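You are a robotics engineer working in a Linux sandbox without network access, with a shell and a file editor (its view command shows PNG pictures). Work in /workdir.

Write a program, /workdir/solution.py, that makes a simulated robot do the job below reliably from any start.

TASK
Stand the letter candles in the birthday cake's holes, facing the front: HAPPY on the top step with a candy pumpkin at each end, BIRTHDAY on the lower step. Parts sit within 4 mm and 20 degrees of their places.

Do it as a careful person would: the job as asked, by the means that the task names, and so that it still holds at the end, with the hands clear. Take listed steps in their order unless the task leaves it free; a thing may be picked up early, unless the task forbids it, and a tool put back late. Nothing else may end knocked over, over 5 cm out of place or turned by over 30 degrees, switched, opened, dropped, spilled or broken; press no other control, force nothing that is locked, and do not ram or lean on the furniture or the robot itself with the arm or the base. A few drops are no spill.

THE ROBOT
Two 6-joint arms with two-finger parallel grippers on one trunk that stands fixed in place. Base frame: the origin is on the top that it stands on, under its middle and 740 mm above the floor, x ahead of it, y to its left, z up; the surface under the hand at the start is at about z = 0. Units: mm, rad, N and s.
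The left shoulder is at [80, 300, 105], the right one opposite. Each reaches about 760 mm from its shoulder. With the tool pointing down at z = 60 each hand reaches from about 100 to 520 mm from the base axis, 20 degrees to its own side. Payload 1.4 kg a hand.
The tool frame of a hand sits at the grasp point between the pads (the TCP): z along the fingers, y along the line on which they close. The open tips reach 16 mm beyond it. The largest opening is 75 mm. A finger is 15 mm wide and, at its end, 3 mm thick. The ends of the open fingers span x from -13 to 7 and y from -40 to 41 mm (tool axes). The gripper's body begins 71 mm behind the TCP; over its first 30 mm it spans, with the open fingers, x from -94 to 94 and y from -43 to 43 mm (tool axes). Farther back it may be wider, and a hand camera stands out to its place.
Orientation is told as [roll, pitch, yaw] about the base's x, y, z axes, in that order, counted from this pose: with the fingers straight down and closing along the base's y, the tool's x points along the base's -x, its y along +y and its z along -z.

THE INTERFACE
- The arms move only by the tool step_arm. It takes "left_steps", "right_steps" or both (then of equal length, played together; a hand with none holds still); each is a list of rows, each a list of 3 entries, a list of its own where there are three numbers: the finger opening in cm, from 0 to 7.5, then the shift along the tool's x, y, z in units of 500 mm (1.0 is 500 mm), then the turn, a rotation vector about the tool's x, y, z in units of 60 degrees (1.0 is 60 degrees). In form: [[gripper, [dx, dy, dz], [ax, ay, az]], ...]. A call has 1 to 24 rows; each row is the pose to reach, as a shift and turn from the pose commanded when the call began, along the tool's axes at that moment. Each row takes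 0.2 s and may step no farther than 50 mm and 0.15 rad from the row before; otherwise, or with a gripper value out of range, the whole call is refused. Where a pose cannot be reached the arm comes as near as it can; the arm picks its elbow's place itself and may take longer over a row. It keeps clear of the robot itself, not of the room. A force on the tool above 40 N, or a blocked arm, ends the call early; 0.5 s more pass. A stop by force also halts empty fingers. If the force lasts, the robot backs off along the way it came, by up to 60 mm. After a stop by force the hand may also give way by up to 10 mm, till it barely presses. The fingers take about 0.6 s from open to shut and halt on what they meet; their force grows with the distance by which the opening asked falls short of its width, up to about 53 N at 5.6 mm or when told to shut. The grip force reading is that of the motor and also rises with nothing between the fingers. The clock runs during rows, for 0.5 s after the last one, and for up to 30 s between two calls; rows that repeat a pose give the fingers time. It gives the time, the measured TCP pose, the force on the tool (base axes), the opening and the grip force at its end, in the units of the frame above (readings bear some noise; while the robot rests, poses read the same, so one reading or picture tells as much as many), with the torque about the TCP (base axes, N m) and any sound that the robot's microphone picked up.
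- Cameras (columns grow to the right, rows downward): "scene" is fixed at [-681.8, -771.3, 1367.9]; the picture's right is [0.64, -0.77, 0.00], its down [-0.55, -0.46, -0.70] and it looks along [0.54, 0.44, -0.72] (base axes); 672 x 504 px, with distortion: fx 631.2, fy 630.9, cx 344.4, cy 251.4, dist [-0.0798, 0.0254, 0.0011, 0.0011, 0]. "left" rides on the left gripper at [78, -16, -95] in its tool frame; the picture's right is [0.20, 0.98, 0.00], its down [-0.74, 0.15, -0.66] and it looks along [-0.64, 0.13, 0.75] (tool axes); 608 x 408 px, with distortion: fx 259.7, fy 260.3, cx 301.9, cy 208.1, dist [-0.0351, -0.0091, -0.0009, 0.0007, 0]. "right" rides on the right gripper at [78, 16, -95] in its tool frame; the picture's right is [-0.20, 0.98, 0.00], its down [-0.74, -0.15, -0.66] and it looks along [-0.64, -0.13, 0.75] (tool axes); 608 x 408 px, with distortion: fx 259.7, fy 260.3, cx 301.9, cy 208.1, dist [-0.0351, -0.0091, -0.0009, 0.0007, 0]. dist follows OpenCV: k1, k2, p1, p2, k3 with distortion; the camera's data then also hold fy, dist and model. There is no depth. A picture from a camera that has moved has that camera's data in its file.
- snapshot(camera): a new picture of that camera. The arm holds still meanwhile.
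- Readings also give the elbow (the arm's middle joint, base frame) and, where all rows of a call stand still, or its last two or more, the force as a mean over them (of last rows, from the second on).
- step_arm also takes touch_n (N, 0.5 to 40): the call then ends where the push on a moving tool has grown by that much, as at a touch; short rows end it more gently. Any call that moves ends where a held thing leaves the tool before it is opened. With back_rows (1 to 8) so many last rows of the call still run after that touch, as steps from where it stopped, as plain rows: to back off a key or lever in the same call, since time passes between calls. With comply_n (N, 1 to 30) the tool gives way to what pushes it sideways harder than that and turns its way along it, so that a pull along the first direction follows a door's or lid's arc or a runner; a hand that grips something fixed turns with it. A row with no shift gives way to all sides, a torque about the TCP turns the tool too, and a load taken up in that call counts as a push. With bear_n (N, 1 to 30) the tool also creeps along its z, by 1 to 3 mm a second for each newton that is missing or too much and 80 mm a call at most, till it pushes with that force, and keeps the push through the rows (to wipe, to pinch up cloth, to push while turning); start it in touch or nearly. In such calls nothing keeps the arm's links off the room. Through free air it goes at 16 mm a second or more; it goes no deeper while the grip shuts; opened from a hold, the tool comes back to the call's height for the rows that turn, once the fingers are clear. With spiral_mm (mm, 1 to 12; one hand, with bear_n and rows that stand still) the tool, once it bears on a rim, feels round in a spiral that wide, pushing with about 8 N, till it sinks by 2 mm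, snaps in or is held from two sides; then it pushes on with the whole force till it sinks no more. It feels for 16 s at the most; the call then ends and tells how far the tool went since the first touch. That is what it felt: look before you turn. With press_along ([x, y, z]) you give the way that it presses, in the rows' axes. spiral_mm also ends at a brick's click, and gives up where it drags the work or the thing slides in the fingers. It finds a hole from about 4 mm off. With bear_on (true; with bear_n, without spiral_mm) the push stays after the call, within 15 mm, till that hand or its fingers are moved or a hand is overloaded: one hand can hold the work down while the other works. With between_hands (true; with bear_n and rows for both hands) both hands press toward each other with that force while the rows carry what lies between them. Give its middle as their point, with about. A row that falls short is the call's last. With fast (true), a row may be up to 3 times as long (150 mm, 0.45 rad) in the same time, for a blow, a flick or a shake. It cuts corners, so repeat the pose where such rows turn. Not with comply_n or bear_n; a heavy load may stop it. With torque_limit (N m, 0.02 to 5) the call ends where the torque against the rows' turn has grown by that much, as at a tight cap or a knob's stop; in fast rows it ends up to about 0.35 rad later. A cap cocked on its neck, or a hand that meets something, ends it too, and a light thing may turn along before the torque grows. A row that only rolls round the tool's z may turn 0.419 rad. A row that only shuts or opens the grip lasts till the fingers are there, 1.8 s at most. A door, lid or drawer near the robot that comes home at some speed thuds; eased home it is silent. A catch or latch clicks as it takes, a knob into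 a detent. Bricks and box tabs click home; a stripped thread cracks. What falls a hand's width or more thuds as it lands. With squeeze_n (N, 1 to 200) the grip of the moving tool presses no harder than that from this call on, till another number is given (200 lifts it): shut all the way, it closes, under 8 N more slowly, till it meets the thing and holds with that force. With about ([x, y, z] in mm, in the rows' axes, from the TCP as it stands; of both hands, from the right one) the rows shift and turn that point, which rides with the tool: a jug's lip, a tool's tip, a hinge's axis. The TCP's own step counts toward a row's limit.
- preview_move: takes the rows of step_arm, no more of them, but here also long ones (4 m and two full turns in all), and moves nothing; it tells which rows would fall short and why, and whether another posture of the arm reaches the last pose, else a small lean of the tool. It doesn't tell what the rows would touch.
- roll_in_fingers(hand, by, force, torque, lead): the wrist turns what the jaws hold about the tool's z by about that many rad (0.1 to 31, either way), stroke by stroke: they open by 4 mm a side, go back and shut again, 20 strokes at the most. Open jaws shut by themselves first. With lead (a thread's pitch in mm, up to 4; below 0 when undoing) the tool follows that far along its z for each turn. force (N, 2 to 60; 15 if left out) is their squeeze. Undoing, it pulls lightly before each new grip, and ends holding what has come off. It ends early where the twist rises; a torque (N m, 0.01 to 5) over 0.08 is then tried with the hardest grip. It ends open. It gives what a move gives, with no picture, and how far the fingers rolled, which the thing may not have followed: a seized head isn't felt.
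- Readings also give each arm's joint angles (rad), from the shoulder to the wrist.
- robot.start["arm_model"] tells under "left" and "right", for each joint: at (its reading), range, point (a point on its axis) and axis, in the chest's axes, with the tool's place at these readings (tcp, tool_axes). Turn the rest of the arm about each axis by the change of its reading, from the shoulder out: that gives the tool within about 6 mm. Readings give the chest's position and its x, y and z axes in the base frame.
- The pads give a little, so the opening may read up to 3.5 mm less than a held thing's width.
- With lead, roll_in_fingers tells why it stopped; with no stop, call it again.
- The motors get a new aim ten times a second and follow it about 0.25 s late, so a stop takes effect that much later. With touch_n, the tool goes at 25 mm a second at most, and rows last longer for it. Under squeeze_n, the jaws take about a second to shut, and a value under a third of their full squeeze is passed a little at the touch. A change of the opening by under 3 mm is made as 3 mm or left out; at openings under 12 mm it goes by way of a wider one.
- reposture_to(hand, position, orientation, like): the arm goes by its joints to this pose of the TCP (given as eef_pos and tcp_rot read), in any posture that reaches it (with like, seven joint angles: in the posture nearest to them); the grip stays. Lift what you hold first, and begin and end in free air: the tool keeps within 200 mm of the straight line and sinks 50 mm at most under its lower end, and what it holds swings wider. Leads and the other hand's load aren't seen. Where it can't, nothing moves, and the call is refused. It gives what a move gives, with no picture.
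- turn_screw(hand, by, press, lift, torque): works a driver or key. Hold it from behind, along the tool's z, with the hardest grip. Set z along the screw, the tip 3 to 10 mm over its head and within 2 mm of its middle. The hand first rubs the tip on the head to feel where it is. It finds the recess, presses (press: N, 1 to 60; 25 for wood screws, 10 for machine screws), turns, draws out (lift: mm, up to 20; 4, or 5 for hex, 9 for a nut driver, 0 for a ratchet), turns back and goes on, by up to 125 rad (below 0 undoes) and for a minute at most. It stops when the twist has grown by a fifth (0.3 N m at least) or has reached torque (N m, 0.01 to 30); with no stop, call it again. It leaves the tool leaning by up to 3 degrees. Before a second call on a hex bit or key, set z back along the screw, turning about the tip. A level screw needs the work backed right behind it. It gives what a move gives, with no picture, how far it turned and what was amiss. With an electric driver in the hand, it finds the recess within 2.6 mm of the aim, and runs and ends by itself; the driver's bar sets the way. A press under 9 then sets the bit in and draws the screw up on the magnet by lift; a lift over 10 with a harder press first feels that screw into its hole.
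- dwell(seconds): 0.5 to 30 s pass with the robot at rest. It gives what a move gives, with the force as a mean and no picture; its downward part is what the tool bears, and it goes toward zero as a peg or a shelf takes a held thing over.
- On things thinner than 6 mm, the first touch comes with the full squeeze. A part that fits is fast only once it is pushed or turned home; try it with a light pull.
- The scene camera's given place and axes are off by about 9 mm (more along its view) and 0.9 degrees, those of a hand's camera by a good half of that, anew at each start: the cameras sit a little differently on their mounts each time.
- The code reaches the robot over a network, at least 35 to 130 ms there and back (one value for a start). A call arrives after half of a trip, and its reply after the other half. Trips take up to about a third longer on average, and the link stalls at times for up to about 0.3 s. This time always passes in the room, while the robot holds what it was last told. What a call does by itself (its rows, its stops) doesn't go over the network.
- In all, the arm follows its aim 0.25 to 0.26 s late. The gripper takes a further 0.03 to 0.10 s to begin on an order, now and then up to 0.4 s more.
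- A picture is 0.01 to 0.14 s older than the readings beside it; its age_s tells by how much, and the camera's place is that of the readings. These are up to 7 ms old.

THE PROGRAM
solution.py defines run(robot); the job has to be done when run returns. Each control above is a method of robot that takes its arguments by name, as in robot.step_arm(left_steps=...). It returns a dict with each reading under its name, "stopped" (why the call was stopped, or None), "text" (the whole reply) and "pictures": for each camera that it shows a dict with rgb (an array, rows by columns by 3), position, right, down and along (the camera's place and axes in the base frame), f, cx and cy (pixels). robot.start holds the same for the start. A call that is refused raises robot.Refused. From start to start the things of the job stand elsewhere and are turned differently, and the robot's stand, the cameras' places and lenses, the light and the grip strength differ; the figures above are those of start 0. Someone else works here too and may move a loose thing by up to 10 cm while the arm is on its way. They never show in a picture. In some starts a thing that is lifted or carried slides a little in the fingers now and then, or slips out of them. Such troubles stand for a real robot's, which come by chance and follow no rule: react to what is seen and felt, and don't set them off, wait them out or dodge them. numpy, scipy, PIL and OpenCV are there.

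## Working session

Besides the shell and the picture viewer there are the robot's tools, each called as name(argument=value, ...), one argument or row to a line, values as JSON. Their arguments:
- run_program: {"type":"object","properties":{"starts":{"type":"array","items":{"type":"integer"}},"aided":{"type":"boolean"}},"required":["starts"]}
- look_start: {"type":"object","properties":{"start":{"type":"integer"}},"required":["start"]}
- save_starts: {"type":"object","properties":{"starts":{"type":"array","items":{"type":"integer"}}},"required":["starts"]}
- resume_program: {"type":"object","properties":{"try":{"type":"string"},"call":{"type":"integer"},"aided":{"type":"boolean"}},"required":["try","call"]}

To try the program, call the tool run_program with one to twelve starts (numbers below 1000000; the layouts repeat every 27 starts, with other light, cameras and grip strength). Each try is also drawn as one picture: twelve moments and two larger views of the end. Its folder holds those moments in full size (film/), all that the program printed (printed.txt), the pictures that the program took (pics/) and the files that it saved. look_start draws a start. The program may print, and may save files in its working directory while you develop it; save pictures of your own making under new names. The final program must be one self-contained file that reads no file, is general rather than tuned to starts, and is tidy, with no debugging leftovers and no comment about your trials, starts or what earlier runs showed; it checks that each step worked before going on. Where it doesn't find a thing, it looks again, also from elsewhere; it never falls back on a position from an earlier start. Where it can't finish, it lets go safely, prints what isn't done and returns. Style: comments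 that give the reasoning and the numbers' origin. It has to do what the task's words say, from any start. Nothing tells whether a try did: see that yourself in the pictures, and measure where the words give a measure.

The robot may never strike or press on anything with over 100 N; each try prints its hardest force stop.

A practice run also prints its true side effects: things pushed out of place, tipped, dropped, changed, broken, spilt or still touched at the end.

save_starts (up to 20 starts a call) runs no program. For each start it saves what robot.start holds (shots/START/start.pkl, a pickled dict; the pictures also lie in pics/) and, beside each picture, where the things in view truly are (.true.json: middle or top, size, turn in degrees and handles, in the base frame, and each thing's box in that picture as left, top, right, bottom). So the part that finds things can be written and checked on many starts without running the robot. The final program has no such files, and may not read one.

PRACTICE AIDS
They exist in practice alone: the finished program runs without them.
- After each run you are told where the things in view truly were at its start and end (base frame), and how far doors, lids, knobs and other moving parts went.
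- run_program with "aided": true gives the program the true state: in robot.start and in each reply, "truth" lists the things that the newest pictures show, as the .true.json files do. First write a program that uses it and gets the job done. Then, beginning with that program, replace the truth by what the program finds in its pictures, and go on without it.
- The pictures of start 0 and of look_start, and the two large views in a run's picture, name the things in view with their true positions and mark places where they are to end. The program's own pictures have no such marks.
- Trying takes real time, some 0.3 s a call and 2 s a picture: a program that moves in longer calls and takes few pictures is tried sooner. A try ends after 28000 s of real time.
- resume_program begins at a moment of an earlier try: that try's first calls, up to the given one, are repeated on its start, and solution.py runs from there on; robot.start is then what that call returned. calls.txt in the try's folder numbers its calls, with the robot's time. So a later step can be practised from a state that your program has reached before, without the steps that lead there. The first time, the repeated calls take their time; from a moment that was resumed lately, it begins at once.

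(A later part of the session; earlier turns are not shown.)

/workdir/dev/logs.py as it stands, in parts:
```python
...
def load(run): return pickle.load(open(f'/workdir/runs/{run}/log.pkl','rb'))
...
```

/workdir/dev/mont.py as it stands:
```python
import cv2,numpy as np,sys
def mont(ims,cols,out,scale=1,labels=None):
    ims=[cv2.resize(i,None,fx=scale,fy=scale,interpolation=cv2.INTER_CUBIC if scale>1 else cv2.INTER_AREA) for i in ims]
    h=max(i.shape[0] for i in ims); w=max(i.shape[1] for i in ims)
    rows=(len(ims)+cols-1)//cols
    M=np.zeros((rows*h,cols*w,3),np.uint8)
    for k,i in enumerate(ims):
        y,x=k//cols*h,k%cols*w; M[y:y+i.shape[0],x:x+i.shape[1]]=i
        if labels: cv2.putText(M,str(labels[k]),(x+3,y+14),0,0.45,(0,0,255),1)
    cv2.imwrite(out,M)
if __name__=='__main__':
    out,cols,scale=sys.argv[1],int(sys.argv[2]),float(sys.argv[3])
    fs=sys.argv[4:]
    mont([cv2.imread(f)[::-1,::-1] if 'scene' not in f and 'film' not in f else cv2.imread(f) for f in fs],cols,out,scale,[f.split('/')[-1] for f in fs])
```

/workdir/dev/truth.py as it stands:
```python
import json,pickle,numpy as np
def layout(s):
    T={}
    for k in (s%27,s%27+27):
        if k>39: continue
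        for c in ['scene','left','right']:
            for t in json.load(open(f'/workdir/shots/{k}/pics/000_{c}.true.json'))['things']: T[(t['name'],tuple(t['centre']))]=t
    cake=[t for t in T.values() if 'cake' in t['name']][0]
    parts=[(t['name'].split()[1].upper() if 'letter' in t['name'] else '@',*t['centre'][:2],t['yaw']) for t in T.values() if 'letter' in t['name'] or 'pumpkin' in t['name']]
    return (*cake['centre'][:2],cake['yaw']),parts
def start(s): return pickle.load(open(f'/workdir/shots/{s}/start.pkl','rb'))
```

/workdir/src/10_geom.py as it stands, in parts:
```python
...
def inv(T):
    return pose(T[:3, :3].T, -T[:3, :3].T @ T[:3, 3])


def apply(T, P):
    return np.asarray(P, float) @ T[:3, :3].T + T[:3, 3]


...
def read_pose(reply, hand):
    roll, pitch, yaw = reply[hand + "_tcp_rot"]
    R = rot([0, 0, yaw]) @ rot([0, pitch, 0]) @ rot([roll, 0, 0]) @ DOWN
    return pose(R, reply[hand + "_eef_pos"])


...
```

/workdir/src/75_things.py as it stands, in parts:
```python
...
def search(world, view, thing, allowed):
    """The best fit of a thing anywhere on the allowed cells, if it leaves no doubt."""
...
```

```bash
cd /workdir/dev && cat > an.py <<'EOF'
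import pickle,sys,re,math,numpy as np
def holes():
    return np.array([(34*(i-3),42,104) for i in range(7)]+[(34*(i-3.5),-44,58) for i in range(8)],float)
def tr(r):
    return (r.get('truth') or []) if isinstance(r,dict) else []
def rel(c,p):
    a=math.radians(c['yaw']); d=np.array(p['centre'])-[c['centre'][0],c['centre'][1],0]
    return np.array([d[0]*math.cos(a)+d[1]*math.sin(a),-d[0]*math.sin(a)+d[1]*math.cos(a),d[2]])
for run in sys.argv[1:]:
    L=pickle.load(open(f'/workdir/runs/{run}/log.pkl','rb')); txt=open(f'/workdir/runs/{run}/printed.txt').read()
    moves=[(int(m[1]),m[2]) for m in re.finditer(r'\[(\d+)\] MOVE (.*)',txt)]
    print('==',run)
    z=52; cake=None; last={}
    ev={}
    for i,(n,k,r) in enumerate(L):
        for t in tr(r):
            if 'cake' in t['name'] or 'block' in t['name']:
                s=(*t['centre'],t['yaw'])
                o=last.get(t['name'])
                if o is None or abs(s[2]-o[2])>=1 or max(abs(a-b) for a,b in zip(s,o))>=2:
                    if o: ev.setdefault(i,[]).append(f"{t['name'][:12]} {o}->{s}")
                    last[t['name']]=s
        if isinstance(r,dict) and r.get('stopped'): ev.setdefault(i,[]).append(r['stopped'][:100])
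    for (a,m),(b,_) in zip(moves,moves[1:]+[(len(L),'')]):
        hole=int(m.split()[1]); kind=m.split()[2]; nm='pumpkin' if kind=='pumpkin' else f'letter {kind.lower()} '
        tgt=np.array([float(x) for x in re.search(r'\[(.*)\]',m)[1].split()]) if '[' in m else None
        s=''
        snaps=[i for i in range(a+1,min(b+1,len(L))) if L[i][0]=='snapshot']
        for i in snaps[-2:]:
            T=tr(L[i][2]); c=[t for t in T if 'cake' in t['name']]
            if c: cake=c[0]
            P=[t for t in T if nm in t['name']]
            if P and cake and 'cake' in m:
                p=min(P,key=lambda p:np.linalg.norm(rel(cake,p)[:2]-tgt[:2])); d=rel(cake,p)-tgt
                s+=f" |{i}: {d[0]:.0f},{d[1]:.0f},{d[2]:.0f} yaw{(p['yaw']-cake['yaw']+180)%360-180:.0f} tilt{p['tilt']}"
            else: s+=f' |{i}: -'
        print(a,re.sub(r'\s+',' ',m.replace('hole ','').replace('cost ','c')),s)
        for i in range(a+1,b+1):
            for e in ev.get(i,[]): print('      !',i,e)
EOF
python an.py 014_start0 014_start19 014_start2 014_start9
```

```text
== 014_start0
26 1 H c10.0 right tilt 20 cake [-68. 42. 108.] 0  |49: 2,-0,36 yaw-1 tilt0 |61: 1,1,9 yaw-1 tilt2
61 2 A c10.0 left tilt 20 cake [-34. 42. 108.] 0  |82: -3,0,37 yaw0 tilt1 |95: -1,-1,9 yaw0 tilt2
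95 3 P c10.0 left tilt 20 cake [ 0. 42. 108.] 0  |118: -2,-1,36 yaw0 tilt1 |130: -2,-0,9 yaw0 tilt3
130 4 P c10.7 right tilt 20 cake [ 34. 42. 108.] 0  |152: 1,-1,38 yaw0 tilt1 |164: -2,1,9 yaw-1 tilt3
164 5 Y c10.8 right tilt 26 cake [ 68. 42. 108.] 0  |186: 1,0,39 yaw0 tilt1 |198: 0,0,9 yaw-1 tilt2
198 0 pumpkin c15.9 right tilt 20 cake [-102. 42. 108.] 0  |223: 0,1,33 yaw126 tilt1 |241: 15,23,9 yaw130 tilt90
      ! 233 birthday cak (266.0, -16.0, 52.0, -91.0)->(266.0, -15.0, 50.0, -91.0)
      ! 234 birthday cak (266.0, -15.0, 50.0, -91.0)->(266.0, -15.0, 47.0, -91.0)
      ! 236 birthday cak (266.0, -15.0, 47.0, -91.0)->(267.0, -16.0, 52.0, -91.0)
241 6 pumpkin c26.8 left tilt 14 cake [-119. -44. 62.] -150  |263: -2,-0,28 yaw-38 tilt1 |275: -1,-0,2 yaw-38 tilt0
275 6 pumpkin c11.6 right tilt 20 cake [102. 42. 108.] -60  |299: -2,-0,29 yaw50 tilt1 |311: -1,-1,2 yaw50 tilt0
311 7 B c10.0 left tilt 20 cake [-119. -44. 62.] 0  |332: -4,1,35 yaw0 tilt1 |345: -2,-0,9 yaw0 tilt3
345 8 I c11.9 right tilt 20 cake [-85. -44. 62.] 0  |367: -0,2,36 yaw1 tilt2 |379: 1,-0,9 yaw1 tilt3
379 9 R c10.0 left tilt 20 cake [-51. -44. 62.] 0  |401: -4,1,38 yaw0 tilt0 |415: -1,-1,9 yaw0 tilt1
415 10 T c10.8 right tilt 26 cake [-17. -44. 62.] 0  |437: -0,1,37 yaw1 tilt0 |450: -1,-0,9 yaw0 tilt0
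450 11 H c10.8 right tilt 26 cake [ 17. -44. 62.] 0  |470: 3,2,37 yaw-1 tilt1 |485: 1,-1,9 yaw-1 tilt3
485 12 D c10.0 left tilt 20 cake [ 51. -44. 62.] 0  |511: -6,-0,40 yaw1 tilt38 |525: 2,-2,6 yaw-2 tilt90
      ! 512 birthday cak (267.0, -16.0, 52.0, -91.0)->(267.0, -16.0, 51.0, -91.0)
      ! 513 birthday cak (267.0, -16.0, 51.0, -91.0)->(267.0, -16.0, 52.0, -91.0)
      ! 517 birthday cak (267.0, -16.0, 52.0, -91.0)->(267.0, -16.0, 49.0, -91.0)
      ! 518 birthday cak (267.0, -16.0, 49.0, -91.0)->(267.0, -16.0, 47.0, -91.0)
      ! 519 birthday cak (267.0, -16.0, 47.0, -91.0)->(267.0, -16.0, 46.0, -91.0)
      ! 520 birthday cak (267.0, -16.0, 46.0, -91.0)->(267.0, -16.0, 51.0, -91.0)
525 13 A c10.0 left tilt 20 cake [ 85. -44. 62.] 0  |547: -3,1,36 yaw0 tilt1 |560: 36,5,3 yaw-172 tilt105
      ! 552 birthday cak (267.0, -16.0, 51.0, -91.0)->(267.0, -16.0, 48.0, -91.0)
      ! 553 birthday cak (267.0, -16.0, 48.0, -91.0)->(266.0, -17.0, 44.0, -91.0)
      ! 554 birthday cak (266.0, -17.0, 44.0, -91.0)->(267.0, -18.0, 41.0, -91.0)
      ! 555 birthday cak (267.0, -18.0, 41.0, -91.0)->(268.0, -15.0, 49.0, -91.0)
560 14 Y c10.0 left tilt 20 cake [119. -44. 62.] 0  |581: -2,-2,33 yaw-1 tilt2 |594: -49,85,47 yaw-12 tilt6
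      ! 586 birthday cak (268.0, -15.0, 49.0, -91.0)->(268.0, -15.0, 47.0, -91.0)
      ! 587 birthday cak (268.0, -15.0, 47.0, -91.0)->(268.0, -15.0, 44.0, -91.0)
      ! 588 birthday cak (268.0, -15.0, 44.0, -91.0)->(268.0, -15.0, 42.0, -91.0)
      ! 589 birthday cak (268.0, -15.0, 42.0, -91.0)->(268.0, -15.0, 47.0, -91.0)
== 014_start19
26 1 H c11.7 right tilt 32 cake [-68. 42. 108.] 0  |49: 1,1,38 yaw-1 tilt0 |63: 0,-1,9 yaw0 tilt2
63 2 A c10.0 left tilt 20 cake [-34. 42. 108.] 0  |88: -9,3,40 yaw1 tilt54 |106: -10,-4,-5 yaw-169 tilt105
      ! 81 birthday cak (319.0, -20.0, 52.0, -85.0)->(319.0, -20.0, 51.0, -85.0)
      ! 83 birthday cak (319.0, -20.0, 51.0, -85.0)->(319.0, -21.0, 50.0, -85.0)
      ! 84 birthday cak (319.0, -21.0, 50.0, -85.0)->(319.0, -21.0, 51.0, -85.0)
      ! 86 birthday cak (319.0, -21.0, 51.0, -85.0)->(320.0, -21.0, 50.0, -85.0)
      ! 87 birthday cak (320.0, -21.0, 50.0, -85.0)->(319.0, -21.0, 46.0, -85.0)
      ! 89 birthday cak (319.0, -21.0, 46.0, -85.0)->(319.0, -21.0, 42.0, -85.0)
      ! 91 birthday cak (319.0, -21.0, 42.0, -85.0)->(319.0, -21.0, 41.0, -85.0)
      ! 92 birthday cak (319.0, -21.0, 41.0, -85.0)->(319.0, -21.0, 43.0, -85.0)
      ! 93 birthday cak (319.0, -21.0, 43.0, -85.0)->(319.0, -20.0, 42.0, -85.0)
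      ! 94 birthday cak (319.0, -20.0, 42.0, -85.0)->(319.0, -20.0, 40.0, -85.0)
      ! 97 birthday cak (319.0, -20.0, 40.0, -85.0)->(319.0, -20.0, 39.0, -85.0)
      ! 98 birthday cak (319.0, -20.0, 39.0, -85.0)->(319.0, -21.0, 35.0, -85.0)
      ! 99 birthday cak (319.0, -21.0, 35.0, -85.0)->(320.0, -21.0, 33.0, -85.0)
      ! 101 birthday cak (320.0, -21.0, 33.0, -85.0)->(319.0, -20.0, 42.0, -85.0)
      ! 102 birthday cak (319.0, -20.0, 42.0, -85.0)->(319.0, -21.0, 43.0, -85.0)
106 3 P c10.8 right tilt 26 cake [ 0. 42. 108.] 0  |130: 1,-1,36 yaw0 tilt2 |146: -1,-1,0 yaw0 tilt3
146 4 P c11.5 left tilt 26 cake [ 34. 42. 108.] 0  |172: -4,-0,30 yaw0 tilt0 |187: -1,-1,0 yaw0 tilt4
      ! 179 birthday cak (319.0, -21.0, 43.0, -85.0)->(319.0, -21.0, 42.0, -85.0)
      ! 180 birthday cak (319.0, -21.0, 42.0, -85.0)->(319.0, -21.0, 43.0, -85.0)
187 5 Y c10.8 right tilt 26 cake [ 68. 42. 108.] 0  |209: 2,1,24 yaw-1 tilt4 |222: -7,-0,7 yaw-1 tilt19
      ! 215 birthday cak (319.0, -21.0, 43.0, -85.0)->(319.0, -21.0, 41.0, -85.0)
      ! 216 birthday cak (319.0, -21.0, 41.0, -85.0)->(319.0, -21.0, 38.0, -85.0)
      ! 217 birthday cak (319.0, -21.0, 38.0, -85.0)->(319.0, -20.0, 42.0, -85.0)
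      ! 218 birthday cak (319.0, -20.0, 42.0, -85.0)->(319.0, -20.0, 43.0, -85.0)
222 0 pumpkin c16.8 left tilt 14 cake [-102. 42. 108.] -60  |243: -3,1,26 yaw38 tilt2 |259: 0,1,-6 yaw38 tilt2
      ! 252 birthday cak (319.0, -20.0, 43.0, -85.0)->(319.0, -20.0, 41.0, -85.0)
      ! 253 birthday cak (319.0, -20.0, 41.0, -85.0)->(319.0, -20.0, 42.0, -85.0)
      ! 254 birthday cak (319.0, -20.0, 42.0, -85.0)->(319.0, -20.0, 43.0, -85.0)
259 6 pumpkin c17.0 right tilt 20 cake [102. 42. 108.] 0  |284: 5,2,29 yaw108 tilt2 |297: 2,1,-7 yaw106 tilt7
297 7 B c10.0 left tilt 20 cake [-119. -44. 62.] 0  |318: -1,6,35 yaw0 tilt1 |330: -2,1,5 yaw-4 tilt6
      ! 324 birthday cak (319.0, -20.0, 43.0, -85.0)->(319.0, -21.0, 38.0, -85.0)
      ! 325 birthday cak (319.0, -21.0, 38.0, -85.0)->(319.0, -21.0, 42.0, -85.0)
      ! 326 birthday cak (319.0, -21.0, 42.0, -85.0)->(319.0, -21.0, 43.0, -85.0)
330 8 I c10.8 right tilt 26 cake [-85. -44. 62.] 0  |351: 1,1,34 yaw-3 tilt0 |364: -24,-19,-8 yaw-53 tilt90
      ! 355 birthday cak (319.0, -21.0, 43.0, -85.0)->(319.0, -21.0, 42.0, -85.0)
      ! 356 birthday cak (319.0, -21.0, 42.0, -85.0)->(319.0, -21.0, 38.0, -85.0)
      ! 357 birthday cak (319.0, -21.0, 38.0, -85.0)->(319.0, -21.0, 34.0, -85.0)
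      ! 358 birthday cak (319.0, -21.0, 34.0, -85.0)->(319.0, -20.0, 31.0, -85.0)
      ! 359 birthday cak (319.0, -20.0, 31.0, -85.0)->(319.0, -21.0, 39.0, -85.0)
364 9 R c10.0 left tilt 20 cake [-51. -44. 62.] 0  |387: -10,2,31 yaw1 tilt3 |402: -26,-11,1 yaw38 tilt74
      ! 394 birthday cak (319.0, -21.0, 39.0, -85.0)->(319.0, -21.0, 36.0, -85.0)
      ! 395 birthday cak (319.0, -21.0, 36.0, -85.0)->(319.0, -21.0, 31.0, -85.0)
      ! 396 birthday cak (319.0, -21.0, 31.0, -85.0)->(319.0, -21.0, 28.0, -85.0)
      ! 397 birthday cak (319.0, -21.0, 28.0, -85.0)->(319.0, -21.0, 38.0, -85.0)
402 10 T c10.8 right tilt 26 cake [-17. -44. 62.] 0  |423: -31,0,34 yaw1 tilt1 |435: -35,-2,3 yaw1 tilt4
435 11 H c10.8 right tilt 26 cake [ 17. -44. 62.] 0  |437: -84,89,42 yaw40 tilt8
== 014_start2
27 1 H c10.8 right tilt 26 cake [-68. 42. 108.] 0  |50: 4,-0,38 yaw-1 tilt1 |66: -0,1,9 yaw-1 tilt3
      ! 58 birthday cak (222.0, 26.0, 52.0, -93.0)->(222.0, 26.0, 51.0, -93.0)
      ! 59 birthday cak (222.0, 26.0, 51.0, -93.0)->(222.0, 26.0, 50.0, -93.0)
      ! 60 birthday cak (222.0, 26.0, 50.0, -93.0)->(222.0, 26.0, 52.0, -93.0)
66 2 A c10.0 left tilt 20 cake [-34. 42. 108.] 0  |87: -0,-1,35 yaw-1 tilt0 |102: 1,-1,9 yaw-1 tilt1
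102 3 P c10.0 left tilt 20 cake [ 0. 42. 108.] 0  |122: -0,0,37 yaw0 tilt1 |134: -0,0,9 yaw0 tilt1
134 4 P c10.8 right tilt 26 cake [ 34. 42. 108.] 0  |155: 2,-1,36 yaw-1 tilt2 |167: -1,-0,9 yaw-1 tilt4
167 5 Y c10.7 right tilt 20 cake [ 68. 42. 108.] 0  |189: 3,-1,37 yaw0 tilt1 |203: -0,1,9 yaw-1 tilt3
203 0 pumpkin c19.1 left tilt 0 cake [-102. 42. 108.] 0  |226: -0,-0,28 yaw80 tilt0 |240: -0,1,3 yaw80 tilt2
240 6 pumpkin c16.9 right tilt 20 cake [102. 42. 108.] 0  |266: -1,1,30 yaw125 tilt15 |278: 119,-7,-61 yaw-36 tilt130
      ! 270 birthday cak (222.0, 26.0, 52.0, -93.0)->(222.0, 26.0, 50.0, -93.0)
      ! 271 birthday cak (222.0, 26.0, 50.0, -93.0)->(222.0, 26.0, 48.0, -93.0)
      ! 273 birthday cak (222.0, 26.0, 48.0, -93.0)->(222.0, 26.0, 52.0, -93.0)
278 7 B c10.8 left tilt 14 cake [-119. -44. 62.] 0  |302: 0,-1,35 yaw0 tilt1 |317: -1,1,9 yaw0 tilt1
317 8 I c11.8 right tilt 20 cake [-85. -44. 62.] 0  |338: 1,1,37 yaw1 tilt1 |350: 1,1,9 yaw-3 tilt5
350 9 R c11.7 left tilt 8 cake [-51. -44. 62.] 0  |353: -330,119,-25 yaw10 tilt0 |369: -113,-22,141 yaw-8 tilt37
      ! 371 birthday cak (222.0, 26.0, 52.0, -93.0)->(222.0, 26.0, 51.0, -93.0)
      ! 372 birthday cak (222.0, 26.0, 51.0, -93.0)->(222.0, 25.0, 50.0, -93.0)
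      ! 373 birthday cak (222.0, 25.0, 50.0, -93.0)->(222.0, 25.0, 49.0, -93.0)
      ! 374 birthday cak (222.0, 25.0, 49.0, -93.0)->(222.0, 24.0, 47.0, -93.0)
      ! 374 stopped in row 2 (left hand): the force on the tool passed its limit at 43 N (the readings are from 
      ! 375 birthday cak (222.0, 24.0, 47.0, -93.0)->(222.0, 24.0, 46.0, -93.0)
== 014_start9
27 1 H c17.6 left tilt 38 cake [-68. 42. 108.] 0  |51: 1,-0,36 yaw0 tilt1 |64: -0,-1,9 yaw0 tilt1
64 2 A c32.1 left tilt 8 cake [-85. -44. 62.] 150  |88: -3,1,37 yaw150 tilt1 |103: -1,-0,9 yaw154 tilt1
103 2 A c19.9 left tilt 26 cake [-34. 42. 108.] 0  |126: -1,-0,37 yaw1 tilt1 |138: 0,1,9 yaw0 tilt3
138 3 P c13.3 right tilt 38 cake [ 0. 42. 108.] 0  |159: 0,1,39 yaw0 tilt1 |174: -2,-0,9 yaw0 tilt4
174 4 P c22.5 left tilt 20 cake [-85. -44. 62.] -30  |195: -1,3,36 yaw-30 tilt1 |207: -2,1,9 yaw-30 tilt2
207 4 P c12.5 right tilt 38 cake [ 34. 42. 108.] 0  |236: 3,-2,35 yaw0 tilt1 |248: -1,-1,9 yaw0 tilt3
248 5 Y c11.7 right tilt 32 cake [ 68. 42. 108.] 0  |270: 2,-1,34 yaw0 tilt0 |283: 1,0,9 yaw0 tilt1
283 0 pumpkin c22.2 left tilt 38 cake [-102. 42. 108.] 120  |306: 1,2,29 yaw-144 tilt3 |318: 0,0,3 yaw-144 tilt4
318 6 pumpkin c16.4 right tilt 20 cake [102. 42. 108.] 0  |343: -0,-1,29 yaw111 tilt1 |357: -0,1,3 yaw110 tilt0
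357 7 B c12.8 left tilt 0 cake [-119. -44. 62.] 0  |381: 0,1,35 yaw0 tilt0 |393: -1,-0,9 yaw0 tilt0
393 8 I c13.2 right tilt 38 cake [-85. -44. 62.] 0  |415: -1,1,35 yaw2 tilt1 |429: -1,1,9 yaw1 tilt3
429 9 R c21.7 left tilt 20 cake [-17. -44. 62.] -60  |454: 2,1,39 yaw-59 tilt1 |468: -1,1,9 yaw-60 tilt3
468 9 R c11.7 right tilt 32 cake [-51. -44. 62.] 0  |494: 1,1,36 yaw0 tilt2 |510: -2,0,9 yaw0 tilt3
510 10 T c10.8 right tilt 26 cake [-17. -44. 62.] 0  |530: -1,-1,36 yaw1 tilt0 |543: -1,1,9 yaw1 tilt3
543 11 H c10.8 right tilt 26 cake [ 17. -44. 62.] 0  |567: 3,-0,35 yaw0 tilt0 |580: 1,-0,9 yaw0 tilt2
580 12 D c20.8 left tilt 20 cake [ 85. -44. 62.] -90  |605: -1,2,39 yaw-89 tilt1 |619: -0,2,9 yaw-90 tilt1
619 12 D c10.8 right tilt 26 cake [ 51. -44. 62.] 0  |641: -0,2,32 yaw0 tilt1 |653: -2,1,9 yaw0 tilt4
653 13 A c20.8 left tilt 20 cake [119. -44. 62.] -120  |678: -1,0,36 yaw-119 tilt0 |693: -1,0,9 yaw-119 tilt4
693 13 A c10.9 right tilt 20 cake [ 85. -44. 62.] 0  |716: 5,2,37 yaw-1 tilt1 |731: 1,-0,9 yaw-1 tilt3
      ! 722 birthday cak (338.0, 119.0, 52.0, -92.0)->(337.0, 120.0, 51.0, -92.0)
      ! 723 birthday cak (337.0, 120.0, 51.0, -92.0)->(337.0, 120.0, 52.0, -92.0)
731 14 Y c23.0 left tilt 20 block [-84. 40. 28.] -150  |754: - |769: -
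769 14 Y c10.0 left tilt 20 cake [119. -44. 62.] 0  |791: -5,1,38 yaw-1 tilt18 |803: 75,-24,-57 yaw45 tilt90
      ! 795 birthday cak (337.0, 120.0, 52.0, -92.0)->(337.0, 119.0, 50.0, -92.0)
      ! 796 birthday cak (337.0, 119.0, 50.0, -92.0)->(337.0, 119.0, 49.0, -92.0)
      ! 797 birthday cak (337.0, 119.0, 49.0, -92.0)->(338.0, 120.0, 47.0, -92.0)
      ! 798 birthday cak (338.0, 120.0, 47.0, -92.0)->(338.0, 120.0, 50.0, -92.0)
```

```bash
cd /workdir/dev && cat > an2.py <<'EOF'
from boot import *
run,a,b,nm=sys.argv[1],int(sys.argv[2]),int(sys.argv[3]),sys.argv[4]
L=pickle.load(open(f'/workdir/runs/{run}/log.pkl','rb'))
last=None
for i in range(a,b+1):
    n,k,r=L[i]
    if n=='step_arm':
        h='left' if 'left_steps' in k else 'right'; last=r; rows=len(k[h+'_steps'])
    elif last is None: continue
    T=read_pose(last,h)
    P=[t for t in (r.get('truth') or []) if nm in t['name']]
    p=min(P,key=lambda p:np.linalg.norm(np.array(p['centre'])-T[:3,3])) if P else None
    print(i,n[:4],h[0],rows,'t',r.get('time_s'),'w',last[h+'_width'],'ff',last[h+'_finger_force'],T[:3,3].round(0),*( (apply(inv(T),p['centre']).round(0),p['centre'],'yaw',p['yaw'],'tilt',p['tilt']) if p else ()))
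EOF
export OMP_NUM_THREADS=1; python an2.py 014_start0 494 512 'letter d'; python an2.py 014_start19 70 88 'letter a'; python an2.py 014_start2 250 268 pumpkin;  python an2.py 014_start9 778 792 'letter y'; python an2.py 014_start0 208 236 pumpkin
```

```text
494 step l 2 t 697.8 w 23.5 ff 0.2 [276. 312.  59.] [10.  0. 20.] [276.0, 313.0, 37.0] yaw -86.0 tilt 0
495 step l 2 t 699.8 w 8.7 ff 35.4 [277. 312.  59.] [10. -0. 19.] [276.0, 313.0, 37.0] yaw -84.0 tilt 1
496 step l 2 t 700.9 w 8.4 ff 35.1 [277. 312.  63.] [10. -0. 19.] [276.0, 313.0, 41.0] yaw -84.0 tilt 1
497 step l 2 t 701.9 w 8.4 ff 35.9 [277. 312.  71.] [11. -0. 20.] [276.0, 313.0, 48.0] yaw -84.0 tilt 1
498 step l 2 t 702.9 w 8.4 ff 35.3 [277. 312.  80.] [10.  0. 20.] [277.0, 313.0, 58.0] yaw -84.0 tilt 1
499 step l 3 t 704.1 w 8.4 ff 35.6 [278. 312.  94.] [11. -0. 19.] [277.0, 313.0, 72.0] yaw -84.0 tilt 1
500 step l 17 t 708.4 w 8.4 ff 35.8 [208.  52. 218.] [ 2. -0. 23.] [210.0, 40.0, 198.0] yaw -93.0 tilt 17
501 snap l 17 t None w 8.4 ff 35.8 [208.  52. 218.] [ 2. -0. 23.] [210.0, 40.0, 198.0] yaw -93.0 tilt 17
502 step l 13 t 712.1 w 8.7 ff 35.8 [223. -45. 136.] [ 2.  2. 23.] [223.0, -51.0, 114.0] yaw -91.0 tilt 5
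503 step l 2 t 713.1 w 9.0 ff 37.3 [222. -48. 135.] [ 3.  2. 21.] [223.0, -52.0, 114.0] yaw -90.0 tilt 12
504 step l 2 t 714.3 w 8.7 ff 36.5 [224. -50. 134.] [ 3.  2. 19.] [224.0, -54.0, 114.0] yaw -90.0 tilt 15
505 step l 2 t 715.3 w 8.7 ff 35.8 [224. -51. 133.] [ 4.  1. 20.] [224.0, -55.0, 113.0] yaw -90.0 tilt 17
506 step l 2 t 716.4 w 9.0 ff 37.2 [224. -56. 128.] [ 3.  1. 16.] [224.0, -59.0, 112.0] yaw -90.0 tilt 23
507 step l 2 t 717.4 w 8.7 ff 20.4 [225. -64. 117.] [ 6.  1. 16.] [225.0, -64.0, 100.0] yaw -90.0 tilt 37
508 step l 2 t 718.4 w 8.7 ff 20.2 [225. -62. 118.] [ 7.  0. 17.] [224.0, -63.0, 100.0] yaw -90.0 tilt 37
509 step l 2 t 719.4 w 8.7 ff 20.2 [223. -60. 120.] [ 7.  1. 17.] [222.0, -60.0, 102.0] yaw -90.0 tilt 38
510 step l 1 t 720.2 w 8.7 ff 20.5 [223. -60. 120.] [ 7.  1. 17.] [222.0, -60.0, 102.0] yaw -90.0 tilt 38
511 snap l 1 t None w 8.7 ff 20.5 [223. -60. 120.] [ 7.  1. 17.] [222.0, -60.0, 102.0] yaw -90.0 tilt 38
512 step l 3 t 722.1 w 8.7 ff 20.3 [220. -51. 109.] [ 8. -0. 16.] [218.0, -51.0, 91.0] yaw -92.0 tilt 35
70 step l 2 t 126.0 w 23.9 ff 0.1 [451. 237.  58.] [ 7. -4. 20.] [448.0, 237.0, 37.0] yaw -81.0 tilt 0
71 step l 2 t 127.0 w 23.9 ff 0.0 [452. 237.  56.] [ 7. -4. 18.] [448.0, 237.0, 37.0] yaw -81.0 tilt 0
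72 step l 2 t 129.0 w 8.5 ff 35.1 [451. 237.  54.] [ 6. -3. 16.] [449.0, 237.0, 37.0] yaw -79.0 tilt 0
73 step l 2 t 130.1 w 8.5 ff 35.3 [451. 237.  58.] [ 6. -3. 16.] [449.0, 237.0, 41.0] yaw -79.0 tilt 0
74 step l 2 t 131.0 w 8.5 ff 35.4 [452. 237.  65.] [ 6. -3. 17.] [449.0, 237.0, 47.0] yaw -79.0 tilt 0
75 step l 2 t 132.0 w 8.5 ff 34.8 [453. 237.  75.] [ 6. -3. 17.] [450.0, 237.0, 57.0] yaw -79.0 tilt 0
76 step l 3 t 133.2 w 8.5 ff 34.9 [455. 236.  90.] [ 6. -3. 17.] [453.0, 236.0, 72.0] yaw -79.0 tilt 1
77 step l 2 t 134.2 w 8.5 ff 34.7 [454. 236.  91.] [ 6. -3. 17.] [452.0, 236.0, 73.0] yaw -79.0 tilt 1
78 step l 12 t 137.4 w 8.5 ff 34.8 [345.  78. 228.] [ 4. -6. 16.] [342.0, 75.0, 210.0] yaw -86.0 tilt 9
79 snap l 12 t None w 8.5 ff 34.8 [345.  78. 228.] [ 4. -6. 16.] [342.0, 75.0, 210.0] yaw -86.0 tilt 9
80 step l 8 t 140.1 w 8.5 ff 35.0 [360.  33. 178.] [ 7. -4. 15.] [356.0, 35.0, 161.0] yaw -83.0 tilt 3
81 step l 2 t 141.1 w 8.7 ff 36.8 [362.  26. 176.] [ 9. -4. 14.] [358.0, 30.0, 160.0] yaw -83.0 tilt 13
82 step l 2 t 142.1 w 8.5 ff 35.5 [364.  21. 174.] [10. -4. 12.] [360.0, 27.0, 159.0] yaw -83.0 tilt 18
83 step l 2 t 143.1 w 8.7 ff 37.2 [365.  14. 167.] [11. -4.  6.] [361.0, 22.0, 157.0] yaw -84.0 tilt 34
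84 step l 2 t 144.1 w 8.7 ff 36.1 [368.  14. 161.] [10. -6.  6.] [362.0, 21.0, 152.0] yaw -83.0 tilt 52
85 step l 2 t 145.1 w 8.5 ff 35.9 [368.  15. 161.] [10. -6.  5.] [362.0, 22.0, 152.0] yaw -83.0 tilt 53
86 step l 2 t 146.1 w 8.5 ff 36.2 [368.  16. 162.] [10. -6.  7.] [362.0, 23.0, 151.0] yaw -83.0 tilt 53
87 step l 1 t 146.9 w 8.5 ff 35.6 [366.  18. 158.] [11. -6.  6.] [360.0, 26.0, 148.0] yaw -84.0 tilt 54
88 snap l 1 t None w 8.5 ff 35.6 [366.  18. 158.] [11. -6.  6.] [360.0, 26.0, 148.0] yaw -84.0 tilt 54
250 step r 2 t 374.0 w 41.3 ff 0.0 [ 224. -361.   44.] [-5. -1. 15.] [230.0, -368.0, 31.0] yaw -97.0 tilt 0
251 step r 2 t 375.1 w 41.3 ff 0.1 [ 225. -362.   44.] [-4. -1. 14.] [230.0, -368.0, 31.0] yaw -97.0 tilt 0
252 step r 2 t 377.5 w 24.8 ff 16.5 [ 225. -361.   42.] [-4. -2. 13.] [229.0, -368.0, 31.0] yaw -97.0 tilt 0
253 step r 2 t 378.6 w 24.8 ff 16.8 [ 226. -362.   47.] [-4. -2. 14.] [230.0, -369.0, 35.0] yaw -97.0 tilt 0
254 step r 2 t 379.6 w 24.8 ff 16.8 [ 226. -362.   56.] [-4. -2. 13.] [230.0, -369.0, 44.0] yaw -97.0 tilt 0
255 step r 2 t 380.7 w 24.8 ff 17.0 [ 228. -363.   66.] [-4. -3. 13.] [232.0, -370.0, 55.0] yaw -97.0 tilt 1
256 step r 2 t 381.7 w 24.8 ff 16.6 [ 227. -362.   67.] [-5. -2. 13.] [231.0, -370.0, 56.0] yaw -97.0 tilt 1
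257 step r 3 t 383.0 w 24.8 ff 17.0 [ 225. -360.   77.] [-5. -3. 14.] [229.0, -368.0, 65.0] yaw -96.0 tilt 0
258 step r 24 t 388.6 w 24.8 ff 16.7 [ 244. -237.  210.] [-6.  6.  7.] [245.0, -227.0, 206.0] yaw -8.0 tilt 20
259 step r 9 t 391.1 w 24.8 ff 16.4 [ 246. -166.  211.] [-12.   6.  13.] [241.0, -150.0, 204.0] yaw 32.0 tilt 15
260 snap r 9 t None w 24.8 ff 16.4 [ 246. -166.  211.] [-12.   6.  13.] [241.0, -150.0, 204.0] yaw 32.0 tilt 15
261 step r 9 t 394.0 w 24.8 ff 16.7 [ 264. -100.  157.] [-11.   6.  16.] [258.0, -82.0, 149.0] yaw 32.0 tilt 14
262 step r 2 t 395.0 w 24.8 ff 16.6 [264. -97. 156.] [-11.   7.  16.] [257.0, -79.0, 147.0] yaw 32.0 tilt 14
263 step r 2 t 396.1 w 24.8 ff 16.9 [266. -96. 155.] [-10.   7.  17.] [259.0, -78.0, 146.0] yaw 32.0 tilt 14
264 step r 2 t 397.1 w 24.8 ff 16.4 [266. -95. 147.] [-10.   7.  17.] [259.0, -77.0, 138.0] yaw 32.0 tilt 14
265 step r 1 t 397.9 w 24.8 ff 17.1 [266. -95. 147.] [-10.   6.  17.] [260.0, -77.0, 138.0] yaw 32.0 tilt 15
266 snap r 1 t None w 24.8 ff 17.1 [266. -95. 147.] [-10.   6.  17.] [260.0, -77.0, 138.0] yaw 32.0 tilt 15
267 step r 3 t 399.6 w 24.8 ff 17.0 [263. -94. 143.] [-11.   8.  17.] [256.0, -75.0, 136.0] yaw 31.0 tilt 19
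268 step r 2 t 400.7 w 24.8 ff 16.8 [264. -93. 139.] [-11.   7.  17.] [257.0, -74.0, 132.0] yaw 31.0 tilt 20
778 step l 2 t 1147.7 w 24.3 ff 0.3 [309. 392.  54.] [ 8.  4. 15.] [311.0, 396.0, 37.0] yaw -66.0 tilt 0
779 step l 2 t 1149.7 w 8.7 ff 28.2 [309. 392.  52.] [ 7.  5. 14.] [311.0, 396.0, 37.0] yaw -66.0 tilt 1
780 step l 2 t 1150.8 w 8.7 ff 28.5 [309. 392.  55.] [ 7.  4. 14.] [311.0, 396.0, 40.0] yaw -66.0 tilt 1
781 step l 2 t 1151.8 w 8.7 ff 28.3 [309. 393.  59.] [ 7.  4. 14.] [311.0, 396.0, 44.0] yaw -66.0 tilt 1
782 step l 2 t 1152.9 w 8.7 ff 28.6 [309. 392.  66.] [ 7.  4. 14.] [311.0, 396.0, 50.0] yaw -66.0 tilt 1
783 step l 2 t 1153.9 w 8.7 ff 28.5 [311. 392.  75.] [ 8.  5. 13.] [313.0, 397.0, 60.0] yaw -66.0 tilt 1
784 step l 3 t 1155.2 w 8.7 ff 28.7 [311. 392.  89.] [ 8.  4. 13.] [312.0, 396.0, 74.0] yaw -66.0 tilt 1
785 step l 15 t 1159.1 w 8.7 ff 28.8 [284. 120. 211.] [-12.  -8.  14.] [277.0, 103.0, 202.0] yaw -94.0 tilt 18
786 snap l 15 t None w 8.7 ff 28.8 [284. 120. 211.] [-12.  -8.  14.] [277.0, 103.0, 202.0] yaw -94.0 tilt 18
787 step l 13 t 1163.0 w 8.7 ff 28.4 [300.  18. 120.] [-7. -9. 15.] [290.0, 8.0, 108.0] yaw -93.0 tilt 19
788 step l 2 t 1164.0 w 8.7 ff 29.0 [300.  20. 114.] [ -9. -10.  16.] [289.0, 8.0, 101.0] yaw -93.0 tilt 19
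789 step l 2 t 1165.0 w 8.7 ff 29.3 [302.  19. 113.] [ -8. -10.  16.] [291.0, 7.0, 100.0] yaw -93.0 tilt 18
790 step l 1 t 1165.9 w 8.7 ff 28.7 [301.  18. 112.] [ -8. -10.  16.] [290.0, 7.0, 100.0] yaw -93.0 tilt 18
791 snap l 1 t None w 8.7 ff 28.7 [301.  18. 112.] [ -8. -10.  16.] [290.0, 7.0, 100.0] yaw -93.0 tilt 18
792 step l 2 t 1168.0 w 8.7 ff 29.0 [300.  19. 107.] [ -8. -10.  15.] [289.0, 8.0, 95.0] yaw -93.0 tilt 19
208 step r 2 t 296.0 w 24.9 ff 16.3 [ 265. -419.   54.] [13.  6. 19.] [268.0, -412.0, 31.0] yaw -108.0 tilt 0
209 step r 2 t 297.1 w 24.9 ff 15.9 [ 266. -420.   58.] [13.  6. 20.] [269.0, -413.0, 35.0] yaw -108.0 tilt 0
210 step r 2 t 298.1 w 24.9 ff 16.3 [ 266. -420.   67.] [13.  6. 20.] [269.0, -413.0, 44.0] yaw -108.0 tilt 0
211 step r 2 t 299.1 w 24.9 ff 16.1 [ 266. -421.   79.] [14.  7. 20.] [270.0, -413.0, 55.0] yaw -108.0 tilt 1
212 step r 3 t 300.3 w 24.9 ff 15.8 [ 266. -420.   91.] [13.  6. 19.] [269.0, -413.0, 68.0] yaw -108.0 tilt 0
213 step r 24 t 306.0 w 24.9 ff 16.2 [ 343. -118.  267.] [18. -5. 23.] [350.0, -122.0, 239.0] yaw -3.0 tilt 17
214 step r 8 t 308.3 w 24.9 ff 16.4 [293.  18. 248.] [23. -2. 22.] [300.0, 11.0, 218.0] yaw 34.0 tilt 12
215 snap r 8 t None w 24.9 ff 16.4 [293.  18. 248.] [23. -2. 22.] [300.0, 11.0, 218.0] yaw 34.0 tilt 12
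216 step r 11 t 311.9 w 24.9 ff 16.0 [303.  99. 178.] [24. -7. 21.] [311.0, 86.0, 150.0] yaw 35.0 tilt 1
217 step r 2 t 313.5 w 24.9 ff 15.4 [302.  95. 174.] [24. -5. 22.] [308.0, 82.0, 145.0] yaw 35.0 tilt 1
218 step r 2 t 314.5 w 24.9 ff 15.8 [303.  96. 176.] [23. -5. 21.] [309.0, 83.0, 147.0] yaw 35.0 tilt 1
219 step r 2 t 315.6 w 24.9 ff 15.4 [302.  94. 164.] [23. -5. 21.] [308.0, 81.0, 136.0] yaw 35.0 tilt 1
220 step r 2 t 317.6 w 24.9 ff 15.6 [302.  96. 166.] [24. -6. 22.] [309.0, 82.0, 137.0] yaw 35.0 tilt 1
221 step r 2 t 318.6 w 24.9 ff 16.0 [303.  97. 167.] [24. -6. 21.] [310.0, 83.0, 138.0] yaw 35.0 tilt 1
222 step r 1 t 319.4 w 24.9 ff 16.1 [304.  98. 170.] [24. -6. 21.] [311.0, 85.0, 141.0] yaw 35.0 tilt 1
223 snap r 1 t None w 24.9 ff 16.1 [304.  98. 170.] [24. -6. 21.] [311.0, 85.0, 141.0] yaw 35.0 tilt 1
224 step r 3 t 321.3 w 24.9 ff 15.3 [304.  98. 161.] [23. -5. 21.] [309.0, 87.0, 132.0] yaw 35.0 tilt 4
225 step r 2 t 322.3 w 24.9 ff 16.2 [305. 101. 165.] [23. -4. 19.] [310.0, 90.0, 137.0] yaw 35.0 tilt 5
226 step r 2 t 323.3 w 24.9 ff 16.1 [303.  98. 159.] [24. -4. 21.] [307.0, 87.0, 130.0] yaw 35.0 tilt 4
227 step r 2 t 324.3 w 24.9 ff 16.1 [306. 102. 166.] [23. -4. 20.] [310.0, 91.0, 137.0] yaw 36.0 tilt 5
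228 step r 2 t 325.4 w 24.9 ff 15.9 [302.  98. 157.] [23. -5. 19.] [307.0, 86.0, 129.0] yaw 36.0 tilt 4
229 step r 2 t 327.0 w 24.9 ff 15.9 [305. 102. 162.] [23. -5. 20.] [310.0, 91.0, 134.0] yaw 36.0 tilt 5
230 step r 2 t 328.0 w 24.9 ff 15.6 [303.  98. 157.] [24. -4. 20.] [307.0, 87.0, 128.0] yaw 36.0 tilt 5
231 step r 2 t 329.1 w 24.9 ff 16.0 [303. 100. 160.] [23. -6. 19.] [309.0, 89.0, 132.0] yaw 36.0 tilt 5
232 step r 2 t 330.1 w 24.9 ff 15.9 [303.  98. 156.] [23. -4. 19.] [307.0, 87.0, 128.0] yaw 36.0 tilt 5
233 step r 2 t 331.1 w 24.9 ff 16.2 [302.  99. 151.] [24. -5. 18.] [308.0, 87.0, 124.0] yaw 36.0 tilt 4
234 step r 2 t 332.7 w 24.9 ff 15.8 [304.  99. 146.] [23. -4. 18.] [308.0, 88.0, 119.0] yaw 36.0 tilt 4
235 step r 2 t 333.7 w 24.9 ff 15.5 [303. 100. 144.] [23. -5. 18.] [308.0, 88.0, 117.0] yaw 36.0 tilt 4
236 step r 2 t 335.0 w 40.9 ff 0.0 [303. 100. 142.] [ 39. -31.   9.] [334.0, 70.0, 116.0] yaw 39.0 tilt 90
```

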